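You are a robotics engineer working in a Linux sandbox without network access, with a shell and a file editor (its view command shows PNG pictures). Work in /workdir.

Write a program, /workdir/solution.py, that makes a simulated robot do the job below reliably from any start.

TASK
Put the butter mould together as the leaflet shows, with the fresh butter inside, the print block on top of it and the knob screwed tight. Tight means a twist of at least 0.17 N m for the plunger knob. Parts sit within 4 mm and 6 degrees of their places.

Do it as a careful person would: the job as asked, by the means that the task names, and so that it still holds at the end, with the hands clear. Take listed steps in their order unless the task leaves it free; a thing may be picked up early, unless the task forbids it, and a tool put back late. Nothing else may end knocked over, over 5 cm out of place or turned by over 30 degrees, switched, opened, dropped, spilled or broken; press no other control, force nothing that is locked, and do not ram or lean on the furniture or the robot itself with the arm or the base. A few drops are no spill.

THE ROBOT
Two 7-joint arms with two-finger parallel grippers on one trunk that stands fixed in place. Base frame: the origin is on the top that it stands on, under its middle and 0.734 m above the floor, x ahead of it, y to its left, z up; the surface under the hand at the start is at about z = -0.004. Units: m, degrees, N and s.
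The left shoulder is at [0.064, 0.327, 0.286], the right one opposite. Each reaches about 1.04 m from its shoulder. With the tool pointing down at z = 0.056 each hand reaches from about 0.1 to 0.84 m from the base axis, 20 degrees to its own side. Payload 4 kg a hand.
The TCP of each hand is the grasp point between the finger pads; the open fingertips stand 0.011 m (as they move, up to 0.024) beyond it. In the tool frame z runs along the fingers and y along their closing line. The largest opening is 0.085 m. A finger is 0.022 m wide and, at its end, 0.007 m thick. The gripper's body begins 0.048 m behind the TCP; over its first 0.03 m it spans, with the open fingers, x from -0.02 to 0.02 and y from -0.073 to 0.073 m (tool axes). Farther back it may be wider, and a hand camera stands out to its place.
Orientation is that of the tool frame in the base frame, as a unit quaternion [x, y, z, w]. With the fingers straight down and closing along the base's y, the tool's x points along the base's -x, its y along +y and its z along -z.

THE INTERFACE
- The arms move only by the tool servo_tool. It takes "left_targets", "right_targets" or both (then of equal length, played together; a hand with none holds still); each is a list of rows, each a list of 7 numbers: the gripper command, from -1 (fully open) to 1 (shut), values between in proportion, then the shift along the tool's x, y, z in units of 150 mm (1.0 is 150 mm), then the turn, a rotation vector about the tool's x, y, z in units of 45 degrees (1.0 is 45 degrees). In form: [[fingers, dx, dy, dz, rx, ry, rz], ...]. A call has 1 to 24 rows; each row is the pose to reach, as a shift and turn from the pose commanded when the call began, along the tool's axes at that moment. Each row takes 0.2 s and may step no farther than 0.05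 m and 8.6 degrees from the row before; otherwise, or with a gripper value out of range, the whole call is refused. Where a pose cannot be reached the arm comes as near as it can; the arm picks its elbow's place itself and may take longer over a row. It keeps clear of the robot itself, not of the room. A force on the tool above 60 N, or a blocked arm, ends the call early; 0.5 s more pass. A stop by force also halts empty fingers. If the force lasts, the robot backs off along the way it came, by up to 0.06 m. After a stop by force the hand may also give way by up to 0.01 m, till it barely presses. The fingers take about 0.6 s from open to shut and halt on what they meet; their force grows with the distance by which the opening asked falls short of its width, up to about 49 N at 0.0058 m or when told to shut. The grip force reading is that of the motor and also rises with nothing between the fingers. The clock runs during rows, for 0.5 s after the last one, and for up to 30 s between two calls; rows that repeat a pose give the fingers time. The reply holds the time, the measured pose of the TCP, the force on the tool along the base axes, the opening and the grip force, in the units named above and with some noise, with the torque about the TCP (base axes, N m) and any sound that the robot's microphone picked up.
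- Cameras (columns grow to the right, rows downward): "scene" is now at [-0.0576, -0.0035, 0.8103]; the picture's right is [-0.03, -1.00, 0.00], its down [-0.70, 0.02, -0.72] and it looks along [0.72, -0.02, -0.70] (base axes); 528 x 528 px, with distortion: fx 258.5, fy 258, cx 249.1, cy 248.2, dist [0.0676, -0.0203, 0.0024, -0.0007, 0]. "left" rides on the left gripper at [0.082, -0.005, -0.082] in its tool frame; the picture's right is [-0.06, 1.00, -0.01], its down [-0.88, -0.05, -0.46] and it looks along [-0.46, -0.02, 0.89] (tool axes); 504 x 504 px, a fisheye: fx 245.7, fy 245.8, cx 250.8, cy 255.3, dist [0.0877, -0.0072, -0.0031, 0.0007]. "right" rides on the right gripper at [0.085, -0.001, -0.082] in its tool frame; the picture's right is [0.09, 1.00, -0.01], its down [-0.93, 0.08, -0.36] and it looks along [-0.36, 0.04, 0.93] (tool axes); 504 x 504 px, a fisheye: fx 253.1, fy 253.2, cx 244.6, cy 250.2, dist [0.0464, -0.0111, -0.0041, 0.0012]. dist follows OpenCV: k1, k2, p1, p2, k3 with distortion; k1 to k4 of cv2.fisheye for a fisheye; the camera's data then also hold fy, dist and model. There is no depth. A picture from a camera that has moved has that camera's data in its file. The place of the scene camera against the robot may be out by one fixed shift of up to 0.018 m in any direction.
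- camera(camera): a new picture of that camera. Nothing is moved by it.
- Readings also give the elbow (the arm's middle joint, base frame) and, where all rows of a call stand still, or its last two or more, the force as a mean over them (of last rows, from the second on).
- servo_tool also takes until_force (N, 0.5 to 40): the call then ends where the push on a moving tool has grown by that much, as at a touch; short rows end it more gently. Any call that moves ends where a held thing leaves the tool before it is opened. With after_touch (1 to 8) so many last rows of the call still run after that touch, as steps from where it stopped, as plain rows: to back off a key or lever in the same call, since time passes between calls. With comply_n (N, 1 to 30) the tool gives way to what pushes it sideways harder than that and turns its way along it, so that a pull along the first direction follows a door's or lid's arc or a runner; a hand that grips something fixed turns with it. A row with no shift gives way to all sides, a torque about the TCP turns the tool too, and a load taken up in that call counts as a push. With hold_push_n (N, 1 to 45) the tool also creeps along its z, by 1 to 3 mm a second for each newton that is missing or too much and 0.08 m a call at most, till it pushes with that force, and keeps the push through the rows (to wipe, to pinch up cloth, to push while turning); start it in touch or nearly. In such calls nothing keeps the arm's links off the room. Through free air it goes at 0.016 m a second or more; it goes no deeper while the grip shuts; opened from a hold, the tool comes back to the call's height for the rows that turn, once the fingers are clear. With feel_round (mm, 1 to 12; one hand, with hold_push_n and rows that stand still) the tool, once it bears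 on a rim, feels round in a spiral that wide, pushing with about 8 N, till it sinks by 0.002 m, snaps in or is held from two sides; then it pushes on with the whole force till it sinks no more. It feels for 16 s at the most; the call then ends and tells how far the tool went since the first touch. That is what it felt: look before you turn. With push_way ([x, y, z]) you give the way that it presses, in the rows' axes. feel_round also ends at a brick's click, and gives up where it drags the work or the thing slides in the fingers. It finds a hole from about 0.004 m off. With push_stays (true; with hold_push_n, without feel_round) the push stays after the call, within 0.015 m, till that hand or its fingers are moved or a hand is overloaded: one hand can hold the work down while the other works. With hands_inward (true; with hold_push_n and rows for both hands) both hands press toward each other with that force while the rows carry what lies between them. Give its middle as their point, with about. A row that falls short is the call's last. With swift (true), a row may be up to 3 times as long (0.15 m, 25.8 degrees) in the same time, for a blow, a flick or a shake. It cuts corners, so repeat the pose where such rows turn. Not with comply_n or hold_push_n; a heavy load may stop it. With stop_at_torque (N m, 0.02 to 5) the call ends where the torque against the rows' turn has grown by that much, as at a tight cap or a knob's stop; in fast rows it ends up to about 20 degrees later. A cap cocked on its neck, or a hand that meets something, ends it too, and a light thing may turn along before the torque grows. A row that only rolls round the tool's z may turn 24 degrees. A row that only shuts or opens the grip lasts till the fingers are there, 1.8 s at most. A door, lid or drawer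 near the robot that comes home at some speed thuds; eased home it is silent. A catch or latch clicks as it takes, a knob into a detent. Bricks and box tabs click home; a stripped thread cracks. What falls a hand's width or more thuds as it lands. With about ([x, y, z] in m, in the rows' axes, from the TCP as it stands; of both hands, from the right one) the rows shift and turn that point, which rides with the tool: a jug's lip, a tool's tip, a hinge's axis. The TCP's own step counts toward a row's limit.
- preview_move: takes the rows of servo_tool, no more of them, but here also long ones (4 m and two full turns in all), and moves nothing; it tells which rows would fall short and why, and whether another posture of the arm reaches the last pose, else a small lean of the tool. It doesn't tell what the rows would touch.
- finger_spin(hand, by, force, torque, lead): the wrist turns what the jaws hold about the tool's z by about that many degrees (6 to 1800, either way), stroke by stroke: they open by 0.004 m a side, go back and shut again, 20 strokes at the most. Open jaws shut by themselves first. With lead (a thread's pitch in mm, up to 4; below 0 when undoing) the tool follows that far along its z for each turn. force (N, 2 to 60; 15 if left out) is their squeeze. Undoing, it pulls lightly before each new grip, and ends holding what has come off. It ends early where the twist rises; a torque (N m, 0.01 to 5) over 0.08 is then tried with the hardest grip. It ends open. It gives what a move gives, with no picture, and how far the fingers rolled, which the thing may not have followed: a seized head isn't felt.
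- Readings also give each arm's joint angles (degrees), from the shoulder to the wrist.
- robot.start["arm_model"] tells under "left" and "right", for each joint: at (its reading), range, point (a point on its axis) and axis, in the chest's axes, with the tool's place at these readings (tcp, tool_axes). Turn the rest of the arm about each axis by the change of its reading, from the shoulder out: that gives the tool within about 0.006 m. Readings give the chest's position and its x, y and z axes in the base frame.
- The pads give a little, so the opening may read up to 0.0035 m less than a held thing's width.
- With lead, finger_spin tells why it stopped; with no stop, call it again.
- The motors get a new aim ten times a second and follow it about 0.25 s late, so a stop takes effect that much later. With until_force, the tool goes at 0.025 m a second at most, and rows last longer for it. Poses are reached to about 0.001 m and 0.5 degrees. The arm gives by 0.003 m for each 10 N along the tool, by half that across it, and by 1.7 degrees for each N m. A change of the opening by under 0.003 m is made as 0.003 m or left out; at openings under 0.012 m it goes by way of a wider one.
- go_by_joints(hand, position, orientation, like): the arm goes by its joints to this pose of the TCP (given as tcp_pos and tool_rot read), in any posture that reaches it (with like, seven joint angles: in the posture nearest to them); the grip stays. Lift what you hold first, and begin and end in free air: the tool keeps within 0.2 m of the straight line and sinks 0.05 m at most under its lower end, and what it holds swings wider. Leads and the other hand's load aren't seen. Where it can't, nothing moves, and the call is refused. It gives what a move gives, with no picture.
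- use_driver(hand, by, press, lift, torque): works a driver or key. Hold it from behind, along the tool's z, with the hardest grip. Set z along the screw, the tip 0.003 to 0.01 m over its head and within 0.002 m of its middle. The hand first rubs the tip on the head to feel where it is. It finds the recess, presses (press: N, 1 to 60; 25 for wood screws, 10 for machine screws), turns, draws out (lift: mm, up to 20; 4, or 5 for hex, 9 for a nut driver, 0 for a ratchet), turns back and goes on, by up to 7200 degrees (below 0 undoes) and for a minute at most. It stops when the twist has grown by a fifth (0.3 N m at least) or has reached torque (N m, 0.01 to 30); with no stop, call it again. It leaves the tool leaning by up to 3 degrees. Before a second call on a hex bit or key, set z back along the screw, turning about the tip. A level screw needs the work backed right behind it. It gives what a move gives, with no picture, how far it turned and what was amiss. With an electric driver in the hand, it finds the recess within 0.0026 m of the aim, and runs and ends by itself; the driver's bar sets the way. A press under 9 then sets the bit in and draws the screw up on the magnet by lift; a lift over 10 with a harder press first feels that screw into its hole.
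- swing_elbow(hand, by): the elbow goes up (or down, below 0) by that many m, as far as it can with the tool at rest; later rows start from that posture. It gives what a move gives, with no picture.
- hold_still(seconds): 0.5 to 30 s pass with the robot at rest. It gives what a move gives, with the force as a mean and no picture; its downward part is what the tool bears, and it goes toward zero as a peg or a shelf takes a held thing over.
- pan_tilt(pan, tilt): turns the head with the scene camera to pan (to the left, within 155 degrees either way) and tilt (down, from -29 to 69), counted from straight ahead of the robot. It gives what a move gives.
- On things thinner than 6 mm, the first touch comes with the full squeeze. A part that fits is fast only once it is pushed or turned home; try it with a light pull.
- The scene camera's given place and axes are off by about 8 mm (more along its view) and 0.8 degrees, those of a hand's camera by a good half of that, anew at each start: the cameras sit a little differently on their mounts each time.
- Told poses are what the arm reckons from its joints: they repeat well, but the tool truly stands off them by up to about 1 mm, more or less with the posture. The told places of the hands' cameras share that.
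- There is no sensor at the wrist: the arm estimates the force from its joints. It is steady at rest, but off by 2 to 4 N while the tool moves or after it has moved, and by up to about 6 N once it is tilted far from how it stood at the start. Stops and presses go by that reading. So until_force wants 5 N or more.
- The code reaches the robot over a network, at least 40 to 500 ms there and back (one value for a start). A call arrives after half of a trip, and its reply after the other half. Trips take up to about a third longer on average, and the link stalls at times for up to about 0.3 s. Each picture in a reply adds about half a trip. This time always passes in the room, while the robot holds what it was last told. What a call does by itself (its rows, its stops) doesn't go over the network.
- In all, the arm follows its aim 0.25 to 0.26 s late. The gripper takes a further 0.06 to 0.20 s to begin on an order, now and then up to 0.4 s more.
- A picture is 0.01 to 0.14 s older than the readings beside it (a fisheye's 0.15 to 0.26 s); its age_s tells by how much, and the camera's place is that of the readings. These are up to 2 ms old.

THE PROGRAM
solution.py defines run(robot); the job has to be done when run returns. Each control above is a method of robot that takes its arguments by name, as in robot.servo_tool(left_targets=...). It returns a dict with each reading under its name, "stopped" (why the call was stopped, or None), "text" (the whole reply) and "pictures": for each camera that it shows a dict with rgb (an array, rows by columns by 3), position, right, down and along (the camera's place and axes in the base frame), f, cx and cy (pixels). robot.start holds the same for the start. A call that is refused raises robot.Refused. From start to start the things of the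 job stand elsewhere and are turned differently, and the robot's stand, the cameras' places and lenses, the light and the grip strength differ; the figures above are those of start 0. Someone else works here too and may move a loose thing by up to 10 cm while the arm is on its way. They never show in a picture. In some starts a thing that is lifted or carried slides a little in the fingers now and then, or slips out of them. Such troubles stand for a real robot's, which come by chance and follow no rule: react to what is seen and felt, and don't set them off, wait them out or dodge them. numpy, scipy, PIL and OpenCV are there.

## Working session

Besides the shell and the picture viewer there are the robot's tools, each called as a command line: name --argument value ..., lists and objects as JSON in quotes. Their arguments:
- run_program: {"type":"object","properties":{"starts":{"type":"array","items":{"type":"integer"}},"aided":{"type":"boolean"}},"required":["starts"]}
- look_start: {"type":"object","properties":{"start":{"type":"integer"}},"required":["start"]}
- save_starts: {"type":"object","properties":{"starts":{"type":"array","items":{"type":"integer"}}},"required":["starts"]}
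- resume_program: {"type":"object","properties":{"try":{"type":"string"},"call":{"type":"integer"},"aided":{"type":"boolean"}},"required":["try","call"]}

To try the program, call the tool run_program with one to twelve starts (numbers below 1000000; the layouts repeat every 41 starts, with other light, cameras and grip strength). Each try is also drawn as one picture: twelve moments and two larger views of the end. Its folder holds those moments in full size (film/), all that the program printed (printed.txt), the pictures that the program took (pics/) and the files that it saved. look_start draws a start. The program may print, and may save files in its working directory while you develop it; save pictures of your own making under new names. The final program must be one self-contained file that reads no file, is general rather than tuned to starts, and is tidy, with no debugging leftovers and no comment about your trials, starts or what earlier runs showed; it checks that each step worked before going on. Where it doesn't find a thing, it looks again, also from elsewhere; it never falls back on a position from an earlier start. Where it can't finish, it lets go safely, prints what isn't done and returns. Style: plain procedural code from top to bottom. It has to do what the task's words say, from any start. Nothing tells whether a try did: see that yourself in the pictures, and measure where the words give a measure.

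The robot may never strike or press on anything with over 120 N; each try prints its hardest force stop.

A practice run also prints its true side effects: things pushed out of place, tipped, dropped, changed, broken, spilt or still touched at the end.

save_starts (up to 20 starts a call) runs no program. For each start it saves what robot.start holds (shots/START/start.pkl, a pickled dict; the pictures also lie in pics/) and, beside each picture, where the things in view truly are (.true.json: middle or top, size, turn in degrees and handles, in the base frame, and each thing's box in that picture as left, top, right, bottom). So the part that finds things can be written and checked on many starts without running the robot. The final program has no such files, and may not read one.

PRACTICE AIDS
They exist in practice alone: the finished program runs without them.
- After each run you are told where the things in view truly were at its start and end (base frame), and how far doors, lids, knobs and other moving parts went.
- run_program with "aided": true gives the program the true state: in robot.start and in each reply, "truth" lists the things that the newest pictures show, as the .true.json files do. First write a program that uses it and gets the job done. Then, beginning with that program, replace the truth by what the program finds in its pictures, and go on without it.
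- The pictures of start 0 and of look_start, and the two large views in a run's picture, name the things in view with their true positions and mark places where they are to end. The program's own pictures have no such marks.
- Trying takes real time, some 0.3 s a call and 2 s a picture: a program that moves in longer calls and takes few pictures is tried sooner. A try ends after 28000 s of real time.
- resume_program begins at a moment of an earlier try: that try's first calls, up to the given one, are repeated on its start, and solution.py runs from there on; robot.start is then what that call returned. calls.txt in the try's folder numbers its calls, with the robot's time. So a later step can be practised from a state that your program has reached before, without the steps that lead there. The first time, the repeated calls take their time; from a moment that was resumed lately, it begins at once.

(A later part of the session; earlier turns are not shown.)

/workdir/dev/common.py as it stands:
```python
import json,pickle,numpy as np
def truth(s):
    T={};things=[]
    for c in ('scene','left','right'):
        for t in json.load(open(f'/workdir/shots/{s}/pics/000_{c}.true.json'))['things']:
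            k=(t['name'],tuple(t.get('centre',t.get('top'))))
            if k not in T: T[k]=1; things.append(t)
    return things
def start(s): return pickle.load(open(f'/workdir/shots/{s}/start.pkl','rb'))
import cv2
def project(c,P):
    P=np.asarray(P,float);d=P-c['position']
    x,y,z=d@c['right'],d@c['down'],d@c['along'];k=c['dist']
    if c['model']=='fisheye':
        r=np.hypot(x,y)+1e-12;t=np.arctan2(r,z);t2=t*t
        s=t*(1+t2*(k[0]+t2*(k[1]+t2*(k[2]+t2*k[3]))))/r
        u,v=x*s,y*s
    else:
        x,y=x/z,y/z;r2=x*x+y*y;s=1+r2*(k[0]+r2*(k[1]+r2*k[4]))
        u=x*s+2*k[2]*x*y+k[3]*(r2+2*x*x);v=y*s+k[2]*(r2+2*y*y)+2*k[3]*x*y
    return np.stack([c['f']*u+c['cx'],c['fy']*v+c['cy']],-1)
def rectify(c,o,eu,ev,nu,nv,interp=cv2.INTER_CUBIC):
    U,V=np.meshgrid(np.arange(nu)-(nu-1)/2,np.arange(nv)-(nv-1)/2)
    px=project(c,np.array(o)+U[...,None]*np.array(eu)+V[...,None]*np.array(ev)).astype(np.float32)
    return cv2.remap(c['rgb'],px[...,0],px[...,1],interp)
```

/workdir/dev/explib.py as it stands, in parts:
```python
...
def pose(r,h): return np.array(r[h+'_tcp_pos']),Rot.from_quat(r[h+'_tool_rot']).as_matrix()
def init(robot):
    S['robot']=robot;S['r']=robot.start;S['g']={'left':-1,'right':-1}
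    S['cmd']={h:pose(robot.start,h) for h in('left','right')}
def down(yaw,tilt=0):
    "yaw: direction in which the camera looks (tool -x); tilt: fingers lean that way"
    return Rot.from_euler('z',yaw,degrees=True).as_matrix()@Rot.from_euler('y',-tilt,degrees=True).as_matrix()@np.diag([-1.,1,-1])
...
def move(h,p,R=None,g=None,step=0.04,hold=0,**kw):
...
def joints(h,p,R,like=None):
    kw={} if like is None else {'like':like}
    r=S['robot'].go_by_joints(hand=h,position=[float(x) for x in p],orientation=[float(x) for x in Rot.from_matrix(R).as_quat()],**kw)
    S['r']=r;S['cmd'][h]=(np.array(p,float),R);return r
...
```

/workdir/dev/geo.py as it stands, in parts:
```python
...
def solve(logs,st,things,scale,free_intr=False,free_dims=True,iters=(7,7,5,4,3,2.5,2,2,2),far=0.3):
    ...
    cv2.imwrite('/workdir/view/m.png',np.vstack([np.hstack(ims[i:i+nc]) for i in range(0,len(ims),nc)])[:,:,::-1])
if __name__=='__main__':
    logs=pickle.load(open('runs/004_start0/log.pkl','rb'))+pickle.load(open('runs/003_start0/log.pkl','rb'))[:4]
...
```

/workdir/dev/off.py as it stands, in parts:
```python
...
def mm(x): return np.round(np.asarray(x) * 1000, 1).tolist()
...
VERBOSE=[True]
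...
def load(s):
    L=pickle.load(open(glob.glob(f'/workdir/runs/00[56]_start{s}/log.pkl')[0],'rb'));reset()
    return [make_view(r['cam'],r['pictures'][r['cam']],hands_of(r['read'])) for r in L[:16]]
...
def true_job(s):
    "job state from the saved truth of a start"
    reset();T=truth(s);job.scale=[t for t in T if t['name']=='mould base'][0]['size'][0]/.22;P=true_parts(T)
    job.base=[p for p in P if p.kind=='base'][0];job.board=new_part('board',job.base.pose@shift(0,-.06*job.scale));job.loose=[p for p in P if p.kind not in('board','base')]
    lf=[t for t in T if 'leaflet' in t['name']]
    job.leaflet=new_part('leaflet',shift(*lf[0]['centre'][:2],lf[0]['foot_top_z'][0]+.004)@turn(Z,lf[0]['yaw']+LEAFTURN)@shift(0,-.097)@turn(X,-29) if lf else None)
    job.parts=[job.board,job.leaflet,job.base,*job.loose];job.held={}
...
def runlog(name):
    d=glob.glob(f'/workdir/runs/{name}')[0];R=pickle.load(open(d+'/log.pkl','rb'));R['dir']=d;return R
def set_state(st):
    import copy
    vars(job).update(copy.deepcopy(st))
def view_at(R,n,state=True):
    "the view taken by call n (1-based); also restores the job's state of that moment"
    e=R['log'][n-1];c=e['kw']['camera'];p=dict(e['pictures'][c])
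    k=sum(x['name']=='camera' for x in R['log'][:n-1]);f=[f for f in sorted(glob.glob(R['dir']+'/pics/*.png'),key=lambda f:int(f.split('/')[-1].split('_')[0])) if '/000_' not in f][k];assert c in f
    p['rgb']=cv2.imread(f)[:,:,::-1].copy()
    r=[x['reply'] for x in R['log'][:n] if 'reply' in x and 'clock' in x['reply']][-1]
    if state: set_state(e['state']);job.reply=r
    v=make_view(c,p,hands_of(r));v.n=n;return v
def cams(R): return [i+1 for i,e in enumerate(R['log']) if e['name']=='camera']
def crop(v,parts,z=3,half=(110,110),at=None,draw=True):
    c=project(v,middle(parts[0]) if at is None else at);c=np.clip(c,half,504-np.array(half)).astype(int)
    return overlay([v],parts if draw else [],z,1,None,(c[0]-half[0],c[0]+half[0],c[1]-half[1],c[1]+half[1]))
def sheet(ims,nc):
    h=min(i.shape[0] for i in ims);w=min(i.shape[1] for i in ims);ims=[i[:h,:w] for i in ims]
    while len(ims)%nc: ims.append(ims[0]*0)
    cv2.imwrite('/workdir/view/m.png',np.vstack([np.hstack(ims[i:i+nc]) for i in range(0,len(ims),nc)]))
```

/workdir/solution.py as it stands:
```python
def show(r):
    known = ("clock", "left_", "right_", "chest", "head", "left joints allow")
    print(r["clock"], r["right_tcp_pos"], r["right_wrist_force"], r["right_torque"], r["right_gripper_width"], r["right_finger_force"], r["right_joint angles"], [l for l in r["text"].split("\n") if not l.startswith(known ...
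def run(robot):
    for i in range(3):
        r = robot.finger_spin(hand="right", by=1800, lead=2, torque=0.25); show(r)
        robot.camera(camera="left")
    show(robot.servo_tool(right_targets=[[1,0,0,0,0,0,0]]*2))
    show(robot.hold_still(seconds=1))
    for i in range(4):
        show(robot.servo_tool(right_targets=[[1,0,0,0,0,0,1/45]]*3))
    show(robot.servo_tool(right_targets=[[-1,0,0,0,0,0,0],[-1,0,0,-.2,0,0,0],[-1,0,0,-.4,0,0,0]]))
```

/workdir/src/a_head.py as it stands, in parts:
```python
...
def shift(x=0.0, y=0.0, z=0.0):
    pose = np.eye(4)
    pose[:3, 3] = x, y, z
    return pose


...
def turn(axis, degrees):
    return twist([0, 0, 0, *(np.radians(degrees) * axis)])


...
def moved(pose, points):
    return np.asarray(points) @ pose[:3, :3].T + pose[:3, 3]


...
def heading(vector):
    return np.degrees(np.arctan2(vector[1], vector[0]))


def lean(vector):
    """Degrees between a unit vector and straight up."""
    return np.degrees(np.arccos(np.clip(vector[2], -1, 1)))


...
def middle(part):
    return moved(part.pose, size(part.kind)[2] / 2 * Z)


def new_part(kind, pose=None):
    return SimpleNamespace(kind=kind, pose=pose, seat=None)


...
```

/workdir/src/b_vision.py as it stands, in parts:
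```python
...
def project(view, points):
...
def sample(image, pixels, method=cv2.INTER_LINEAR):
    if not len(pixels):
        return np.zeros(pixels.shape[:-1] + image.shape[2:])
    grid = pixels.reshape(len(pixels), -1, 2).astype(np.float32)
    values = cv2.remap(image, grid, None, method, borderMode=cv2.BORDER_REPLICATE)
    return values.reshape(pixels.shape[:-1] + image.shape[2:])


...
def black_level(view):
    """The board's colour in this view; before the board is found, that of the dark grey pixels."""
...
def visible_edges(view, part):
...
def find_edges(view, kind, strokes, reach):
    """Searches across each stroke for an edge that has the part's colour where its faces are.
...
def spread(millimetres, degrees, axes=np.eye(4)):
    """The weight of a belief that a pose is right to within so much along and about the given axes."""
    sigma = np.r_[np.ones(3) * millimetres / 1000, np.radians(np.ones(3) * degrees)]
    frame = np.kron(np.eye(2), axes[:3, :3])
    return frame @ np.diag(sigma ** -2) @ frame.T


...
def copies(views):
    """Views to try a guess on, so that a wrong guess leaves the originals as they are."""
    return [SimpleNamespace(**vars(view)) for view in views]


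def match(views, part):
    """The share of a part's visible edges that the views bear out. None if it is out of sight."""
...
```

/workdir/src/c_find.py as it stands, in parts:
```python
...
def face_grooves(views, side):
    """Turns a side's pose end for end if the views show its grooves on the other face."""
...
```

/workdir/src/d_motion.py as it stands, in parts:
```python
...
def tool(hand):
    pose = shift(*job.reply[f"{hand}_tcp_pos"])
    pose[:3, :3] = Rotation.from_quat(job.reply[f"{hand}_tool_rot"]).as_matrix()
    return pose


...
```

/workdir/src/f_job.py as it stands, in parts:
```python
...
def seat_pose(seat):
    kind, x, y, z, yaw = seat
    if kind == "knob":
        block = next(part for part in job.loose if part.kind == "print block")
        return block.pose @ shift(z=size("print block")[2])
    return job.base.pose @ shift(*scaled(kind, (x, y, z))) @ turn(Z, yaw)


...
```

resume_program --try "008_start5" --call 355 --aided true

```text
start 5: the program ran to its end; ended at 789 s after 13 calls; force stops 0; side effects: none; picture: runs/009_start5/film.png
truly, at the start (base frame, m): mould base middle [0.397, 0.038, 0.02], turned 51.0 degrees; long mould side middle [0.197, -0.147, 0.038], turned 51.0 degrees; short mould end middle [0.322, -0.158, 0.032], turned -129.0 degrees; yoke middle [0.322, -0.23, 0.02], turned -84.0 degrees; long mould side middle [0.535, 0.274, 0.038], turned 51.0 degrees; short mould end middle [0.581, 0.147, 0.032], turned -127.0 degrees; yoke middle [0.725, 0.168, 0.02], turned -59.0 degrees; block of fresh butter middle [0.44, -0.251, 0.025], turned 118.0 degrees; print block middle [0.64, -0.014, 0.025], turned -67.0 degrees; plunger knob middle [0.582, -0.078, 0.023], turned 141.0 degrees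; black work board middle [0.444, 0.001, 0.005], turned 51.0 degrees; butter mould leaflet middle [0.226, 0.222, 0.125], turned 57.0 degrees
truly, at the end (base frame, m): mould base middle [0.396, 0.039, 0.02], turned 49.0 degrees; long mould side middle [0.37, 0.061, 0.056], turned -131.0 degrees; short mould end middle [0.432, 0.081, 0.062], turned -131.0 degrees; yoke middle [0.445, 0.096, 0.082], turned -131.0 degrees; long mould side middle [0.421, 0.017, 0.056], turned 49.0 degrees; short mould end middle [0.359, -0.003, 0.062], turned -131.0 degrees; yoke middle [0.346, -0.018, 0.082], turned -131.0 degrees; print block middle [0.395, 0.039, 0.095], turned -133.0 degrees; plunger knob middle [0.395, 0.039, 0.121], turned -80.0 degrees; black work board middle [0.444, 0.001, 0.005], turned 51.0 degrees; butter mould leaflet middle [0.226, 0.222, 0.125], turned 57.0 degrees
720.0', 'strokes: 5'] ['stopped', 'text', 'fingers rolled', 'strokes', 'truth', 'pictures']
755.2 [0.392, 0.04, 0.1503] [-0.1, -1.5, 1.4] [0.25, -0.04, 0.04] 0.0484 0.0 [80.8, 43.7, 56.7, 91.0, -38.6, 66.8, -175.3] ['fingers rolled: 720.0', 'strokes: 5'] ['stopped', 'text', 'fingers rolled', 'strokes', 'truth', 'pictures']
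778.1 [0.3922, 0.0394, 0.1504] [-1.8, -2.1, 1.3] [0.31, -0.27, 0.13] 0.0488 0.0 [58.0, 34.4, 15.3, 90.0, -9.1, 57.0, -47.0] ['fingers rolled: 11.0', 'strokes: 2', 'stopped: the twist at the wrist rose to the torque asked for'] ['stopped', 'text', 'fingers rolled', 'strokes', 'truth', 'pictures']
780.1 [0.3922, 0.0394, 0.1505] [-1.8, -2.1, 1.5] [0.31, -0.26, 0.11] 0.0332 58.1 [58.1, 34.4, 15.3, 90.0, -9.1, 57.0, -47.1] ["right joints allow a turn about the tool's z of: [170.0, -280.0]"] ['stopped', 'text', "right joints allow a turn about the tool's z of", 'truth', 'pictures']
781.9 [0.3922, 0.0394, 0.1505] [-1.8, -2.0, 1.6] [0.3, -0.26, 0.13] 0.0332 58.6 [58.1, 34.4, 15.3, 90.0, -9.1, 57.0, -47.0] [] ['stopped', 'text', 'truth', 'pictures']
783.2 [0.3924, 0.0392, 0.1505] [-0.9, -1.9, 1.2] [0.28, -0.17, 0.08] 0.0332 58.9 [58.2, 34.4, 15.5, 90.0, -9.3, 57.1, -47.8] ["right joints allow a turn about the tool's z of: [170.0, -280.0]"] ['stopped', 'text', "right joints allow a turn about the tool's z of", 'truth', 'pictures']
784.5 [0.3924, 0.0393, 0.1505] [-1.1, -2.3, 0.8] [0.41, -0.2, 0.41] 0.0332 58.6 [58.3, 34.4, 15.6, 90.0, -9.4, 57.1, -48.3] ["right joints allow a turn about the tool's z of: [170.0, -280.0]"] ['stopped', 'text', "right joints allow a turn about the tool's z of", 'truth', 'pictures']
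785.9 [0.3923, 0.0394, 0.1505] [-1.2, -2.5, 0.8] [0.4, -0.2, 0.83] 0.0332 58.3 [58.3, 34.4, 15.7, 90.0, -9.4, 57.1, -48.5] ["right joints allow a turn about the tool's z of: [170.0, -280.0]"] ['stopped', 'text', "right joints allow a turn about the tool's z of", 'truth', 'pictures']
787.3 [0.3922, 0.0395, 0.1506] [-1.0, -2.7, 0.8] [0.38, -0.21, 1.24] 0.0332 58.3 [58.4, 34.4, 15.7, 89.9, -9.4, 57.1, -48.8] ["right joints allow a turn about the tool's z of: [170.0, -280.0]"] ['stopped', 'text', "right joints allow a turn about the tool's z of", 'truth', 'pictures']
789.1 [0.3919, 0.0399, 0.2106] [0.8, -1.0, 0.8] [0.19, 0.11, 0.03] 0.0848 0.0 [59.1, 30.4, 16.9, 84.7, -8.2, 66.2, -51.9] ["right joints allow a turn about the tool's z of: [160.0, -280.0]"] ['stopped', 'text', "right joints allow a turn about the tool's z of", 'truth', 'pictures']
```

```bash
cd /workdir && head -c 600 runs/009_start5/printed.txt; cat dev/explib.py > solution.py; cat >> solution.py <<'E'
def run(robot):
    init(robot);h='right'
    T=robot.start['truth'];b=[t for t in T if 'fresh' in t['name']][0];sc=[t for t in T if t['name']=='mould base'][0]['size'][0]/.22
    most={591:2,635:3,630:4.5}.get(round(b['centre'][0]*1000),12)
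    yaw=(b['yaw']-90)%180+90;R=down(yaw);x,y,z=b['centre'];G=lambda w:1-2*w/85
    joints(h,[x,y,.25],R,[10,30,0,90,0,60,0]);move(h,[x,y,z+.0265],R,g=G(75))
    w=51*sc;o='w %.1f '%w
    for d in(1,1.5,2,2.5,3,4.5,12):
        if d>most:break
        move(h,[x,y,z+.0265],g=G(w+4));r=move(h,[x,y,z+.0265],g=G(w-d),hold=2)
        r2=move(h,[x,y,z+.0265+.015],hold=2,step=.005);bz=[t for t in robot.camera(camera=h)['truth'] if 'fresh' in t['name']][0]
        o+=f"| -{d}: {r[h+'_gripper_width']*1000:.1f} {r[h+'_finger_force']}N up {r2[h+'_gripper_width']*1000:.1f} {r2[h+'_finger_force']}N dz{(bz['centre'][2]-z)*1000:.0f} "
        move(h,[x,y,z+.0265],step=.005)
    move(h,[x,y,z+.0265],g=-1);move(h,[x,y,.12]);print(o)
E
```

```text
694.3 [0.3927, 0.0386, 0.1518] [-0.6, -3.1, 1.6] [0.39, 0.0, -0.04] 0.0484 0.0 [80.5, 43.1, 56.4, 91.4, -38.4, 66.4, -174.9] ['fingers rolled: 720.0', 'strokes: 5'] ['stopped', 'text', 'fingers rolled', 'strokes', 'truth', 'pictures']
755.2 [0.392, 0.04, 0.1503] [-0.1, -1.5, 1.4] [0.25, -0.04, 0.04] 0.0484 0.0 [80.8, 43.7, 56.7, 91.0, -38.6, 66.8, -175.3] ['fingers rolled: 720.0', 'strokes: 5'] ['stopped', 'text', 'fingers rolled', 'strokes', 'truth', 'pictures']
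778.1 [0.3922, 0.0394, 0.1504] [-1.8, -2.1, 1.3] [0.31, -0.27, 0.13] 0.0488 0.0 [58.0, 34.4, 15.3, 90.0, -9.1, 57.0, -47.0] ['finger
```

run_program --starts '[0,2,12,5]' --aided true

```text
start 0: the program ran to its end; ended at 36 s after 19 calls; force stops 0; side effects: none; picture: runs/010_start0/film.png
truly, at the start (base frame, m): mould base middle [0.431, 0.012, 0.023], turned 85.0 degrees; long mould side middle [0.367, -0.251, 0.041], turned 85.0 degrees; short mould end middle [0.477, -0.192, 0.035], turned -95.0 degrees; yoke middle [0.574, -0.121, 0.023], turned 168.0 degrees; long mould side middle [0.416, 0.283, 0.041], turned 85.0 degrees; short mould end middle [0.513, 0.204, 0.035], turned -95.0 degrees; yoke middle [0.501, 0.368, 0.023], turned -82.0 degrees; block of fresh butter middle [0.591, -0.24, 0.028], turned 132.0 degrees; print block middle [0.618, 0.076, 0.028], turned 173.0 degrees; plunger knob middle [0.638, 0.212, 0.026], turned -149.0 degrees; black work board middle [0.49, 0.007, 0.008], turned 85.0 degrees; butter mould leaflet middle [0.179, 0.009, 0.129], turned 81.0 degrees
truly, at the end (base frame, m): mould base middle [0.431, 0.012, 0.023], turned 85.0 degrees; long mould side middle [0.367, -0.251, 0.041], turned 85.0 degrees; short mould end middle [0.477, -0.192, 0.035], turned -95.0 degrees; yoke middle [0.574, -0.121, 0.023], turned 168.0 degrees; long mould side middle [0.416, 0.283, 0.041], turned 85.0 degrees; short mould end middle [0.513, 0.204, 0.035], turned -95.0 degrees; yoke middle [0.501, 0.368, 0.023], turned -82.0 degrees; block of fresh butter middle [0.592, -0.24, 0.026], turned 132.0 degrees; print block middle [0.618, 0.076, 0.028], turned 173.0 degrees; plunger knob middle [0.638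, 0.212, 0.026], turned -149.0 degrees; black work board middle [0.49, 0.007, 0.008], turned 85.0 degrees
  !! None [ 1.0e-04 -4.0e-04  8.6e-03]
  !! stopped in row 3 (right hand): the held thing left the tool; the commanded pose is now the measured one [0.0019 0.0003 0.0085]
w 50.8 | -1: 50.3 0.3N up 50.0 0.1N dz0 | -1.5: 47.7 0.8N up 50.3 0.0N dz-2 | -2: 48.5 5.1N up 48.5 4.7N dz13

start 2: the program ran to its end; ended at 43 s after 29 calls; force stops 0; side effects: butter pat broken; picture: runs/010_start2/film.png
truly, at the start (base frame, m): mould base middle [0.49, 0.007, 0.019], turned 83.0 degrees; long mould side middle [0.42, -0.25, 0.037], turned 83.0 degrees; short mould end middle [0.53, -0.194, 0.031], turned 83.0 degrees; yoke middle [0.489, -0.268, 0.019], turned -82.0 degrees; long mould side middle [0.483, 0.273, 0.037], turned 83.0 degrees; short mould end middle [0.576, 0.193, 0.031], turned -97.0 degrees; yoke middle [0.549, 0.344, 0.019], turned 4.0 degrees; block of fresh butter middle [0.635, -0.075, 0.024], turned -61.0 degrees; print block middle [0.676, 0.105, 0.024], turned 53.0 degrees; plunger knob middle [0.685, 0.198, 0.022], turned -90.0 degrees; butter mould leaflet middle [0.233, 0.005, 0.125], turned 86.0 degrees; black work board middle [0.548, 0.0, 0.004], turned 83.0 degrees
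truly, at the end (base frame, m): mould base middle [0.49, 0.007, 0.019], turned 83.0 degrees; long mould side middle [0.42, -0.25, 0.037], turned 83.0 degrees; short mould end middle [0.53, -0.194, 0.031], turned 83.0 degrees; yoke middle [0.489, -0.268, 0.019], turned -82.0 degrees; long mould side middle [0.483, 0.273, 0.037], turned 83.0 degrees; short mould end middle [0.576, 0.194, 0.031], turned -97.0 degrees; yoke middle [0.549, 0.344, 0.019], turned 4.0 degrees; block of fresh butter middle [0.634, -0.076, 0.021], turned -61.0 degrees; print block middle [0.676, 0.105, 0.024], turned 53.0 degrees; plunger knob middle [0.685, 0.198, 0.022], turned -90.0 degrees; black work board middle [0.549, 0.0, 0.004], turned 83.0 degrees; butter mould leaflet middle [0.233, 0.005, 0.125], turned 86.0 degrees
  !! None [0.0012 0.0009 0.0098]
  !! stopped in row 3 (right hand): the held thing left the tool; the commanded pose is now the measured one [0.0008 0.0008 0.006 ]
  !! None [-0.0002 -0.0007  0.0066]
  !! None [ 0.     -0.0003 -0.0079]
  !! None [0.0004 0.0002 0.0053]
  !! None [0.     0.0001 0.0044]
  !! stopped in row 1 (right hand): the held thing left the tool; the commanded pose is now the measured one [ 0.0004  0.0002 -0.0085]
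  !! None [0.0002 0.0003 0.0049]
  !! None [0.0002 0.0002 0.0041]
  !! None [ 0.0002  0.     -0.0088]
  !! stopped in row 2 (right hand): the held thing left the tool; the commanded pose is now the measured one [0.0006 0.0002 0.0064]
w 49.8 | -1: 49.5 0.5N up 49.2 0.1N dz0 | -1.5: 48.0 2.1N up 46.8 0.0N dz-2 | -2: 48.9 7.2N up 47.1 0.1N dz-4 | -2.5: 48.3 5.4N up 47.1 0.1N dz-4 | -3: 48.3 5.5N up 47.7 1.4N dz-3

start 12: the program ran to its end; ended at 52 s after 34 calls; force stops 0; side effects: none; picture: runs/010_start12/film.png
truly, at the start (base frame, m): mould base middle [0.478, -0.038, 0.023], turned 94.0 degrees; long mould side middle [0.456, -0.302, 0.041], turned 94.0 degrees; short mould end middle [0.553, -0.228, 0.035], turned 96.0 degrees; yoke middle [0.593, -0.288, 0.023], turned 49.0 degrees; long mould side middle [0.424, 0.22, 0.041], turned 94.0 degrees; short mould end middle [0.529, 0.159, 0.035], turned -86.0 degrees; yoke middle [0.497, 0.306, 0.023], turned 119.0 degrees; block of fresh butter middle [0.63, 0.014, 0.028], turned 91.0 degrees; print block middle [0.679, -0.217, 0.028], turned 96.0 degrees; plunger knob middle [0.592, 0.141, 0.027], turned -2.0 degrees; butter mould leaflet middle [0.231, -0.078, 0.13], turned 98.0 degrees; black work board middle [0.536, -0.035, 0.009], turned 94.0 degrees
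truly, at the end (base frame, m): mould base middle [0.478, -0.038, 0.023], turned 94.0 degrees; long mould side middle [0.456, -0.302, 0.041], turned 94.0 degrees; short mould end middle [0.553, -0.228, 0.035], turned 96.0 degrees; yoke middle [0.593, -0.288, 0.023], turned 49.0 degrees; long mould side middle [0.424, 0.22, 0.041], turned 94.0 degrees; short mould end middle [0.529, 0.159, 0.035], turned -86.0 degrees; yoke middle [0.497, 0.306, 0.023], turned 119.0 degrees; block of fresh butter middle [0.63, 0.013, 0.028], turned 91.0 degrees; print block middle [0.679, -0.217, 0.028], turned 96.0 degrees; plunger knob middle [0.592, 0.141, 0.027], turned -2.0 degrees; black work board middle [0.536, -0.035, 0.009], turned 94.0 degrees; butter mould leaflet middle [0.231, -0.078, 0.13], turned 98.0 degrees
w 49.4 | -1: 48.4 1.4N up 48.4 1.1N dz14 | -1.5: 48.0 2.2N up 48.0 1.7N dz14 | -2: 46.8 6.1N up 46.8 5.8N dz15 | -2.5: 47.6 3.4N up 47.6 3.8N dz15 | -3: 47.2 4.2N up 47.2 4.0N dz14 | -4.5: 46.8 7.1N up 46.8 6.3N dz15

start 5: the program ran to its end; ended at 60 s after 39 calls; force stops 0; side effects: butter pat broken; picture: runs/010_start5/film.png
truly, at the start (base frame, m): mould base middle [0.397, 0.038, 0.02], turned 51.0 degrees; long mould side middle [0.197, -0.147, 0.038], turned 51.0 degrees; short mould end middle [0.322, -0.158, 0.032], turned -129.0 degrees; yoke middle [0.322, -0.23, 0.02], turned -84.0 degrees; long mould side middle [0.535, 0.274, 0.038], turned 51.0 degrees; short mould end middle [0.581, 0.147, 0.032], turned -127.0 degrees; yoke middle [0.725, 0.168, 0.02], turned -59.0 degrees; block of fresh butter middle [0.44, -0.251, 0.025], turned 118.0 degrees; print block middle [0.64, -0.014, 0.025], turned -67.0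 degrees; plunger knob middle [0.582, -0.078, 0.023], turned 141.0 degrees; black work board middle [0.444, 0.001, 0.005], turned 51.0 degrees; butter mould leaflet middle [0.226, 0.222, 0.125], turned 57.0 degrees
truly, at the end (base frame, m): mould base middle [0.397, 0.038, 0.02], turned 51.0 degrees; long mould side middle [0.197, -0.147, 0.038], turned 51.0 degrees; short mould end middle [0.322, -0.158, 0.032], turned -129.0 degrees; yoke middle [0.322, -0.23, 0.02], turned -84.0 degrees; long mould side middle [0.535, 0.274, 0.038], turned 51.0 degrees; short mould end middle [0.581, 0.147, 0.032], turned -127.0 degrees; yoke middle [0.725, 0.168, 0.02], turned -59.0 degrees; block of fresh butter middle [0.44, -0.25, 0.025], turned 118.0 degrees; print block middle [0.64, -0.014, 0.025], turned -67.0 degrees; plunger knob middle [0.582, -0.078, 0.023], turned 141.0 degrees; black work board middle [0.444, 0.001, 0.005], turned 51.0 degrees; butter mould leaflet middle [0.226, 0.222, 0.125], turned 57.0 degrees
  !! stopped in row 3 (right hand): the held thing left the tool; the commanded pose is now the measured one [-1.e-04  2.e-04 -3.e-04]
w 51.0 | -1: 50.4 1.6N up 50.4 1.0N dz14 | -1.5: 50.0 2.1N up 50.0 1.2N dz15 | -2: 49.6 4.0N up 49.2 3.5N dz14 | -2.5: 49.2 3.5N up 49.2 3.5N dz14 | -3: 48.8 4.2N up 48.8 4.1N dz14 | -4.5: 46.8 0.2N up 46.8 0.1N dz0 | -12: 41.2 18.0N up 41.2 17.8N dz14
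```

```bash
cd /workdir
cat > dev/t.py <<'E'
from off import *
R=runlog('008_start5');ims=[]
for n,k in((234,'yoke'),(248,'yoke'),(244,'yoke'),(267,'butter'),(281,'butter'),(282,'butter'),(335,'knob'),(348,'knob'),(349,'knob')):
    v=view_at(R,n);h=v.name
    p=list(job.held.values())[0] if job.held else min([p for p in job.loose if p.kind==k],key=lambda p:norm(middle(p)-v.told[:3,3]))
    d=norm(middle(p)-v.told[:3,3]);z=2 if d<.25 else 6
    ims.append(crop(v,[p],z,(216//z,216//z)))
sheet(ims,3)
E
python3 dev/t.py && echo ok
```

```text
Traceback (most recent call last):
  File "/workdir/dev/t.py", line 7, in <module>
    ims.append(crop(v,[p],z,(216//z,216//z)))
               ~~~~^^^^^^^^^^^^^^^^^^^^^^^^^
  File "/workdir/dev/off.py", line 65, in crop
    return overlay([v],parts if draw else [],z,1,None,(c[0]-half[0],c[0]+half[0],c[1]-half[1],c[1]+half[1]))
  File "/workdir/dev/off.py", line 33, in overlay
    for a in project(v,visible_edges(v,p)): cv2.line(im,*[tuple(np.round(((q+.5)*z-.5)*8).astype(int)) for q in a],(255,0,255),1,cv2.LINE_AA,3)
                                            ~~~~~~~~^^^^^^^^^^^^^^^^^^^^^^^^^^^^^^^^^^^^^^^^^^^^^^^^^^^^^^^^^^^^^^^^^^^^^^^^^^^^^^^^^^^^^^^^^^^
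cv2.error: OpenCV(4.12.0) :-1: error: (-5:Bad argument) in function 'line'
> Overload resolution failed:
>  - line() takes at most 7 arguments (9 given)
>  - line() takes at most 7 arguments (9 given)
```

```bash
cd /workdir && sed -i 's/for a in project(v,visible_edges(v,p)):/for a in project(v,visible_edges(v,p))[:,:2]:/' dev/off.py && python3 dev/t.py && echo ok
```

```text
ok
```

View /workdir/view/m.png

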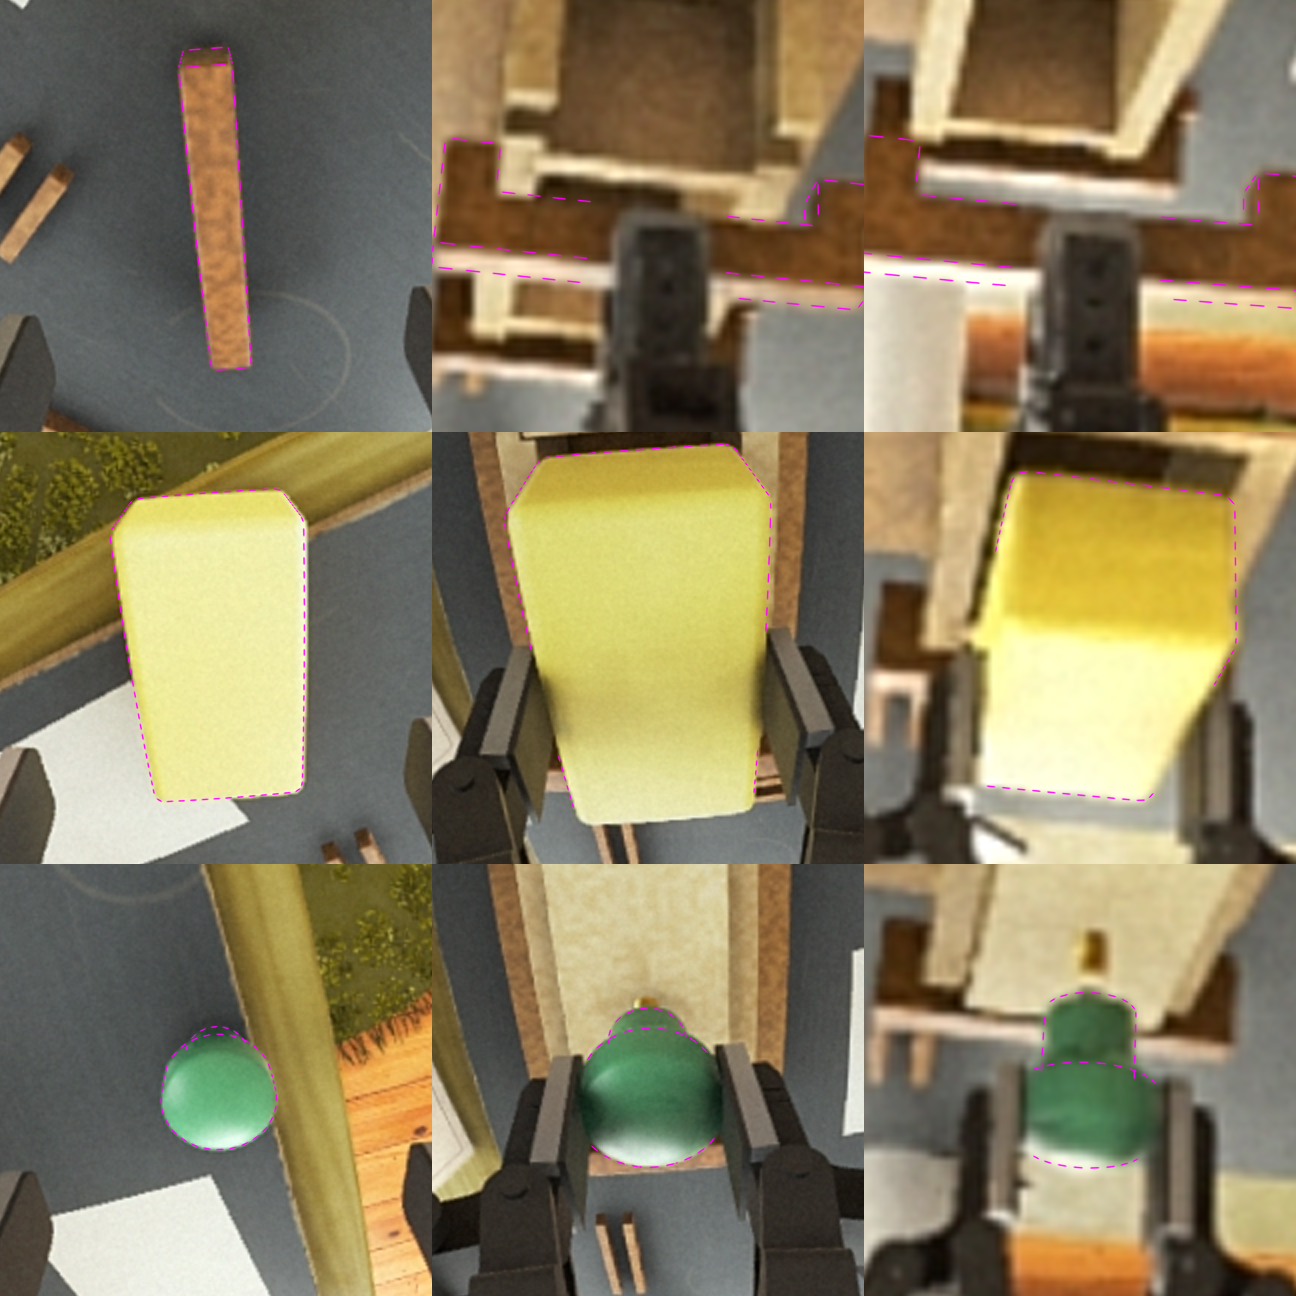

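```bash
cd /workdir && cat > dev/t.py <<'E'
from off import *
R=runlog('008_start2');ims=[];C=cams(R)
V=[view_at(R,n,False) for n in C[3:11]];set_state(R['end'])
for p in job.loose:
    if p.seat:p.pose=None
g=new_part('side',shift(.4207,-.2497,job.base.pose[2,3])@turn(Z,83.3))
fit(V,[job.base],[spread(.01,.01)],(3,2,2));fit(V,[g],[RESTING],(3,2,2))
print([round(match([v],g) or -1,2) for v in V],match(V,g));face_grooves(V,g);print(match(V,g),heading(g.pose[:,0]))
for v in V[:4]:
    print(black_level(v));ims.append(crop(v,[g],2.5,(100,70)))
R=runlog('008_start5')
for n,k in((292,'butter'),(293,'butter'),(258,'yoke'),(259,'yoke')):
    v=view_at(R,n);p=[p for p in job.loose if p.kind==k and not p.seat][0];p.pose=seat_pose(SEATS[6 if k=='butter' else 5]);ims.append(crop(v,[p],2.5,(100,70)))
sheet(ims,2)
E
python3 dev/t.py && echo ok
```

```text
[np.float64(0.67), np.float64(0.69), np.float64(0.58), np.float64(0.68), np.float64(0.59), np.float64(0.53), np.float64(0.84), -1] 0.6755888120258613
0.6755888120258613 83.25688017024216
[66.17 69.97 69.19]
[81.49 87.   85.85]
[63.93 66.05 66.77]
[65.59 67.16 67.48]
ok
```

View /workdir/view/m.png

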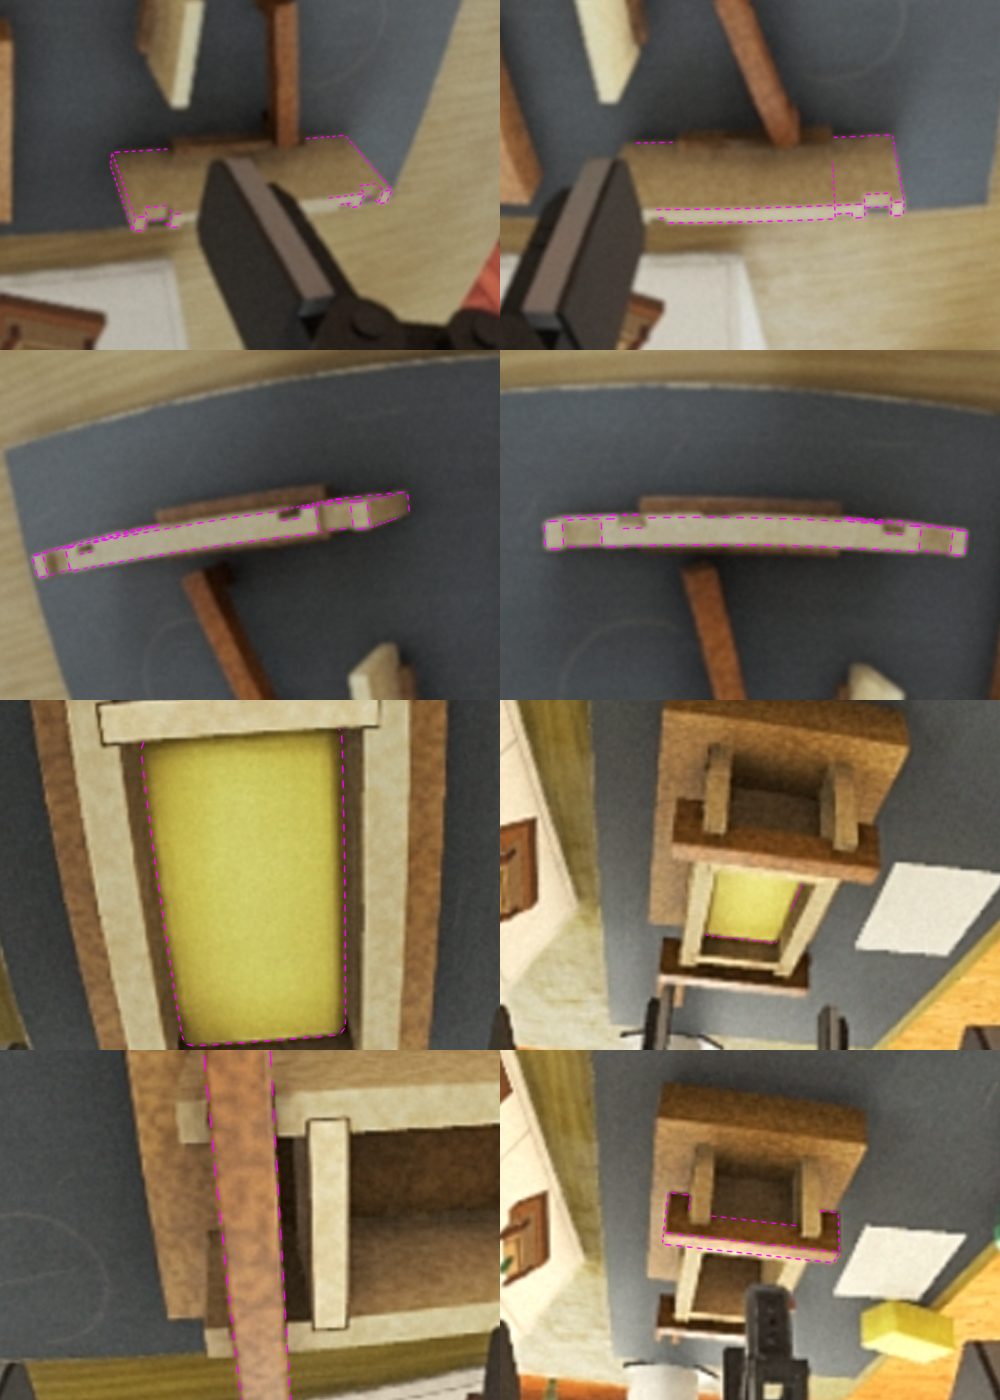

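```bash
cd /workdir && grep -v camera runs/008_start12/log.txt | sed -n "/choose ('yoke', 75/,/choose ('butter/p" | tail -n 19 | cut -c1-200; cat > dev/t.py <<'E'
from off import *
ims=[]
for name,ns in(('008_start12',None),('007_start0',None)):
    R=runlog(name)
    last=None
    for n in cams(R):
        T=R['log'][n-1]['reply'].get('truth',[])
        for t in T:
            if t['name']=='yoke' and .07<t['centre'][2]<.1 and n>180: print(name,n,R['log'][n-1]['kw'],t['centre'],t['yaw'],t['tilt'],t['foot_top_z'])
E
python3 dev/t.py | awk '{k=$5 $6 $7 $8 $9 $10 $11; if(!(k in s)){print; s[k]=1}}'
```

```text
238 t365.7 servo l  p[495.9, 305.8, 71.3] F[0.6, -1.5, -2.0] w13.7 g52.7
239 t367.4 servo l  p[495.8, 305.6, 190.6] F[1.5, 0.1, -2.2] w13.7 g51.5
240 t369.6 go_by l  p[474.1, 33.9, 190.2] F[1.9, 0.4, -1.1] w13.7 g51.6 q[36, 33, 0, 84, 0, 64, -39]
    track base ['0.93', '0.83'] d[-0.0, -0.0, -0.0] r[-0.0, -0.0, -0.0]
    track yoke ['0.92', '0.83'] d[0.8, 0.1, -1.5] r[-0.0, 0.4, 0.1]
244 t372.2 servo l  p[475.5, 34.5, 141.8] F[1.3, -2.0, -1.1] w13.7 g52.0
    track base ['0.92', '0.85'] d[-0.1, 0.1, -0.0] r[-0.0, 0.0, -0.0]
    track yoke ['0.88', '0.78'] d[0.1, 0.1, -0.3] r[-0.0, 0.1, 0.0]
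248 t374.6 servo l  p[475.3, 34.7, 137.2] F[1.6, -0.9, -0.8] w13.7 g52.0
249 t378.0 servo l {'until_force': 7} p[475.5, 34.4, 118.7] F[2.8, -2.0, -0.2] w13.7 g51.6 ["stopped in row 12 (left hand): the force on the tool changed by as much as was asked; the commanded pose no
    placed yoke d[0.2, 0.1, -3.1] r[0.1, 0.4, 0.1] part d[-0.5, 0.1, 6.6] r[-0.1, 0.4, -0.1]
253 t380.4 servo l  p[475.6, 34.4, 118.9] F[0.0, -0.8, -0.9] w22.4 g0.2
254 t381.9 servo l  p[474.8, 34.3, 159.0] F[2.2, -0.2, -0.9] w22.4 g0.1
255 t383.3 servo l  p[474.9, 34.3, 158.7] F[2.1, -0.2, -0.9] w84.8 g0.0
    track base ['0.91', '0.86'] d[0.1, -0.0, -0.0] r[-0.0, 0.0, 0.0]
    track yoke ['0.69', '0.36'] d[0.4, 0.6, 1.6] r[0.2, 0.2, -0.2]
    sits ('yoke', 75, 0, 61, 90) d[0.4, 0.6, 1.6] r[0.2, 0.2, -0.2]
259 t385.8 servo l  p[475.5, 34.6, 190.6] F[0.6, -1.9, -1.7] w84.8 g0.1
    choose ('butter', 0, 0, 30, 0) right cost 0.23 [630.9, 14.6, 28.5] d[-0.0, 0.0, 46.3] r[0.0, 180.0, 0.0] 0.07348
008_start12 218 {'camera': 'right'} [0.484, -0.11, 0.091] 93.0 0 [0.076, 0.106]
008_start12 224 {'camera': 'right'} [0.483, -0.11, 0.083] 93.0 0 [0.069, 0.098]
008_start12 251 {'camera': 'right'} [0.475, 0.033, 0.092] 93.0 1 [0.077, 0.107]
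008_start12 257 {'camera': 'right'} [0.475, 0.031, 0.088] 93.0 39 [0.072, 0.103]
007_start0 195 {'camera': 'right'} [0.425, -0.062, 0.089] 84.0 13 [0.069, 0.109]
```

```bash
cd /workdir && cat > dev/t.py <<'E'
from off import *
for s in (24,30,6,28,39):
    true_job(s)
    print(s,[(p.kind,mm(p.pose[:3,3]),round(heading(p.pose[:,0])),[round(float(norm(p.pose[:2,3]-SHOULDER[h][:2])),3) for h in HANDS]) for p in job.loose if p.kind in('yoke','knob')])
E
python3 dev/t.py; cat > dev/dims.py <<'E'
"dataset of (views, part at a trusted pose) from run logs; edge residuals per model coordinate"
from off import *
import copy
VERBOSE[0]=False
def samples(R):
    "yields (tag, views, part) with job state set; poses from first principles"
    L=R['log'];C=cams(R);groups=[]
    for n in C:
        if groups and groups[-1][-1]==n-1: groups[-1].append(n)
        else: groups.append([n])
    seen=None
    for g in groups:
        st=L[g[0]-1]['state']
        if not any(p.pose is not None for p in st['loose']): continue
        V=[view_at(R,n) for n in g]
        if job.held:
            h,p=list(job.held.items())[0];key=[q is p for q in job.loose].index(True)
            if not seen or seen[0]!=key: seen=(key,inv(tool(h))@p.pose)
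            p.pose=tool(h)@seen[1]
            if len(V)==2: yield 'held',V,p
        else:
            seen=None
            if len(V)==1:
                p=min([p for p in job.loose if p.pose is not None],key=lambda p:norm(middle(p)[:2]-tool(V[0].name)[:2,3]))
                if not p.seat and norm(middle(p)[:2]-tool(V[0].name)[:2,3])<.03: yield 'rest',V,p
        if len(V)==2:
            for p in job.loose:
                if p.seat and p.kind!='knob': p.pose=seat_pose(p.seat);yield 'seat',V,p
if __name__=='__main__':
    E={}
    for name in sorted(glob.glob('/workdir/runs/'+sys.argv[1])):
        R=runlog(name.split('/')[-1])
        for tag,V,p in samples(R):
            if p.kind not in SHARP: continue
            V=copies(V)
            if len(V)==2: fit(V,[job.base],[spread((1,1,.01),(.01,.01,1))],(3,2,2))
            fit(V,[p],[spread((.5,.5,.01),(.01,.01,.5))],(2,2))
            for v in V:
                S=visible_edges(v,p)
                if len(S)<3: continue
                nrm,miss,con,col=find_edges(v,p.kind,S,2);P=S.mean(1)
                pull=((project(v,P[:,None]+1e-5*p.pose[:3,:3].T)-project(v,P)[:,None])*nrm[:,None]).sum(2)/1e-5*.001*job.scale
                loc=np.round(moved(inv(p.pose),S[:,:2])/(.001*job.scale),2)
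                for l,pl,m,c in zip(loc,pull,miss,con):
                    if c>.1: E.setdefault(p.kind,[]).append(({(a,abs(l[0,a]) if a==0 or(a==1 and p.kind!='side') else l[0,a]):pl[a]*(np.sign(l[0,a]) if a==0 or(a==1 and p.kind!='side') else 1) for a in range(3) if l[0,a]==l[1,a]}|({(3,0):pl[2]} if tag=='seat' else {(4,0):pl[2]} if tag=='held' else {}),m))
    for k,e in E.items():
        keys=sorted({q for d,_ in e for q in d});A=np.array([[d.get(q,0) for q in keys] for d,_ in e]);b=np.array([m for _,m in e]);x=np.zeros(len(keys))
        for _ in range(8):
            w=1/(1+((b-A@x)/.5)**2);H=A.T@(A*w[:,None])+np.eye(len(keys));x=np.linalg.solve(H,A.T@(w*b))
        print(k,len(b),' '.join('%s%g:%+.2f'%('xyzSH'[q[0]],q[1],d) for q,d in zip(keys,x)))
E
python3 dev/dims.py '008_*'
```

```text
24 [('yoke', [411.0, -239.0, 10.0], 61, [0.362, 0.668]), ('yoke', [748.0, 114.0, 10.0], -96, [0.818, 0.721]), ('knob', [686.0, 102.0, 10.5], 47, [0.76, 0.666])]
30 [('yoke', [329.0, -279.0, 4.0], 16, [0.274, 0.665]), ('yoke', [748.0, 99.0, 4.0], 74, [0.81, 0.725]), ('knob', [662.0, 143.0, 4.5], -18, [0.765, 0.63])]
6 [('yoke', [350.0, -284.0, 6.0], 80, [0.293, 0.678]), ('yoke', [804.0, 141.0, 6.0], -151, [0.88, 0.767]), ('knob', [611.0, 176.0, 6.5], -74, [0.747, 0.572])]
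28 [('yoke', [286.0, -169.0, 3.0], -79, [0.277, 0.547]), ('yoke', [745.0, 212.0, 3.0], -159, [0.873, 0.695]), ('knob', [806.0, 76.0, 3.0], 134, [0.849, 0.788])]
39 [('yoke', [252.0, -252.0, 8.5], 24, [0.207, 0.612]), ('yoke', [747.0, 121.0, 8.5], -143, [0.821, 0.718]), ('knob', [622.0, 125.0, 8.0], 136, [0.722, 0.598])]
side 25007 x50:-0.25 x60:+0.38 x67.3:-0.03 x82.7:+0.09 x90:-0.02 y-5.5:+0.04 y1.5:-0.09 y5.5:-0.01 z2:-0.22 z12:+0.14 z58:+0.12 z66:+0.09 S0:-0.08 H0:-0.01
end 5257 x31:-0.03 y4.5:+0.03 z2.4:-0.18 z54:+0.12 S0:-0.15 H0:-0.05
yoke 5382 x39.4:-0.08 x52.8:-0.00 y7:-0.08 z2:-0.47 z15:-0.07 z30:+0.03 S0:+0.03 H0:+0.05
print block 717 x49.4:+0.00 y26.5:-0.01 z2.5:-0.28 z28:+0.13 S0:-0.23 H0:-0.00
```

```bash
cd /workdir && cat > dev/t5.py <<'E'
from dims import *
COL={}
for name in sorted(glob.glob('/workdir/runs/'+sys.argv[1])):
    R=runlog(name.split('/')[-1])
    for tag,V,p in samples(R):
        V=copies(V)
        if len(V)==2: fit(V,[job.base],[spread((1,1,.01),(.01,.01,1))],(3,2,2))
        fit(V,[p],[spread((.5,.5,.01),(.01,.01,.5))],(2,2))
        for v,q in product(V,[p]+[job.base]*(tag=='held')):
            S=visible_edges(v,q)
            if len(S)<3: continue
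            px=project(v,S);mid=project(v,S[:,:2].mean(1));al=px[:,1]-px[:,0];n=al[:,::-1]*(-1,1)/norm(al,axis=1)[:,None]
            ray=v.told[:3,3]-middle(q);zoom=max(1,.2/norm(ray))
            for f in(2,3):
                c=sample(v.image,mid+n*np.sign(((px[:,f]-mid)*n).sum(1))[:,None]*1.5*zoom)
                COL.setdefault((q.kind,lean(ray/norm(ray))>45),[]).append(np.log((c+10)/(black_level(v)+10)))
for k,c in sorted(COL.items()):
    c=np.vstack(c);F=np.c_[c[:,1],c[:,0]-c[:,1],c[:,1]-c[:,2]];print('%-12s %d %6d'%(*k,len(c)),*[np.percentile(F[:,i],[2,10,50,90,98]) for i in range(3)])
E
python3 dev/t5.py '008_*'
```

```text
base         0  17324 [-0.59 -0.17  0.29  0.66  0.79] [0.2  0.23 0.29 0.35 0.38] [0.2  0.25 0.44 0.59 0.67]
base         1  24456 [-0.64 -0.41  0.08  0.56  0.7 ] [0.15 0.2  0.29 0.37 0.43] [0.16 0.23 0.4  0.63 0.74]
butter       0   1546 [-0.27  0.31  0.73  0.9   1.04] [-0.    0.03  0.1   0.18  0.33] [-0.01  0.14  0.42  0.72  0.83]
butter       1    528 [-0.78 -0.12  0.62  0.92  0.98] [0.   0.04 0.11 0.26 0.55] [0.06 0.08 0.29 0.86 0.93]
end          0   5618 [-0.63 -0.15  0.7   0.9   0.99] [0.04 0.08 0.15 0.26 0.33] [0.15 0.19 0.27 0.39 0.47]
end          1   5812 [-0.73 -0.27  0.63  0.9   1.02] [0.05 0.09 0.15 0.27 0.33] [0.15 0.19 0.27 0.41 0.5 ]
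knob         0    308 [-0.08  0.13  0.49  0.97  1.03] [-0.46 -0.42 -0.27 -0.05 -0.02] [0.04 0.06 0.33 0.4  0.42]
knob         1    198 [-0.03  0.04  0.21  0.71  0.92] [-0.44 -0.41 -0.23 -0.06 -0.02] [0.02 0.07 0.33 0.41 0.45]
print block  0    816 [-0.13  0.25  0.74  0.86  0.89] [0.05 0.06 0.09 0.19 0.25] [0.16 0.19 0.26 0.36 0.44]
print block  1    776 [-0.17  0.06  0.72  0.83  0.86] [0.05 0.07 0.1  0.24 0.27] [0.09 0.15 0.23 0.44 0.53]
side         0  24252 [-0.32  0.18  0.74  1.    1.1 ] [0.03 0.08 0.15 0.26 0.31] [0.16 0.21 0.32 0.49 0.58]
side         1  30492 [-0.31  0.06  0.59  0.9   1.03] [0.04 0.09 0.17 0.27 0.3 ] [0.15 0.2  0.34 0.5  0.59]
yoke         0   3958 [-0.72 -0.25  0.17  0.4   0.53] [0.16 0.29 0.39 0.48 0.54] [0.1  0.22 0.37 0.51 0.6 ]
yoke         1   7486 [-0.92 -0.66  0.05  0.57  0.79] [0.1  0.17 0.37 0.49 0.55] [0.07 0.13 0.37 0.64 0.82]
```

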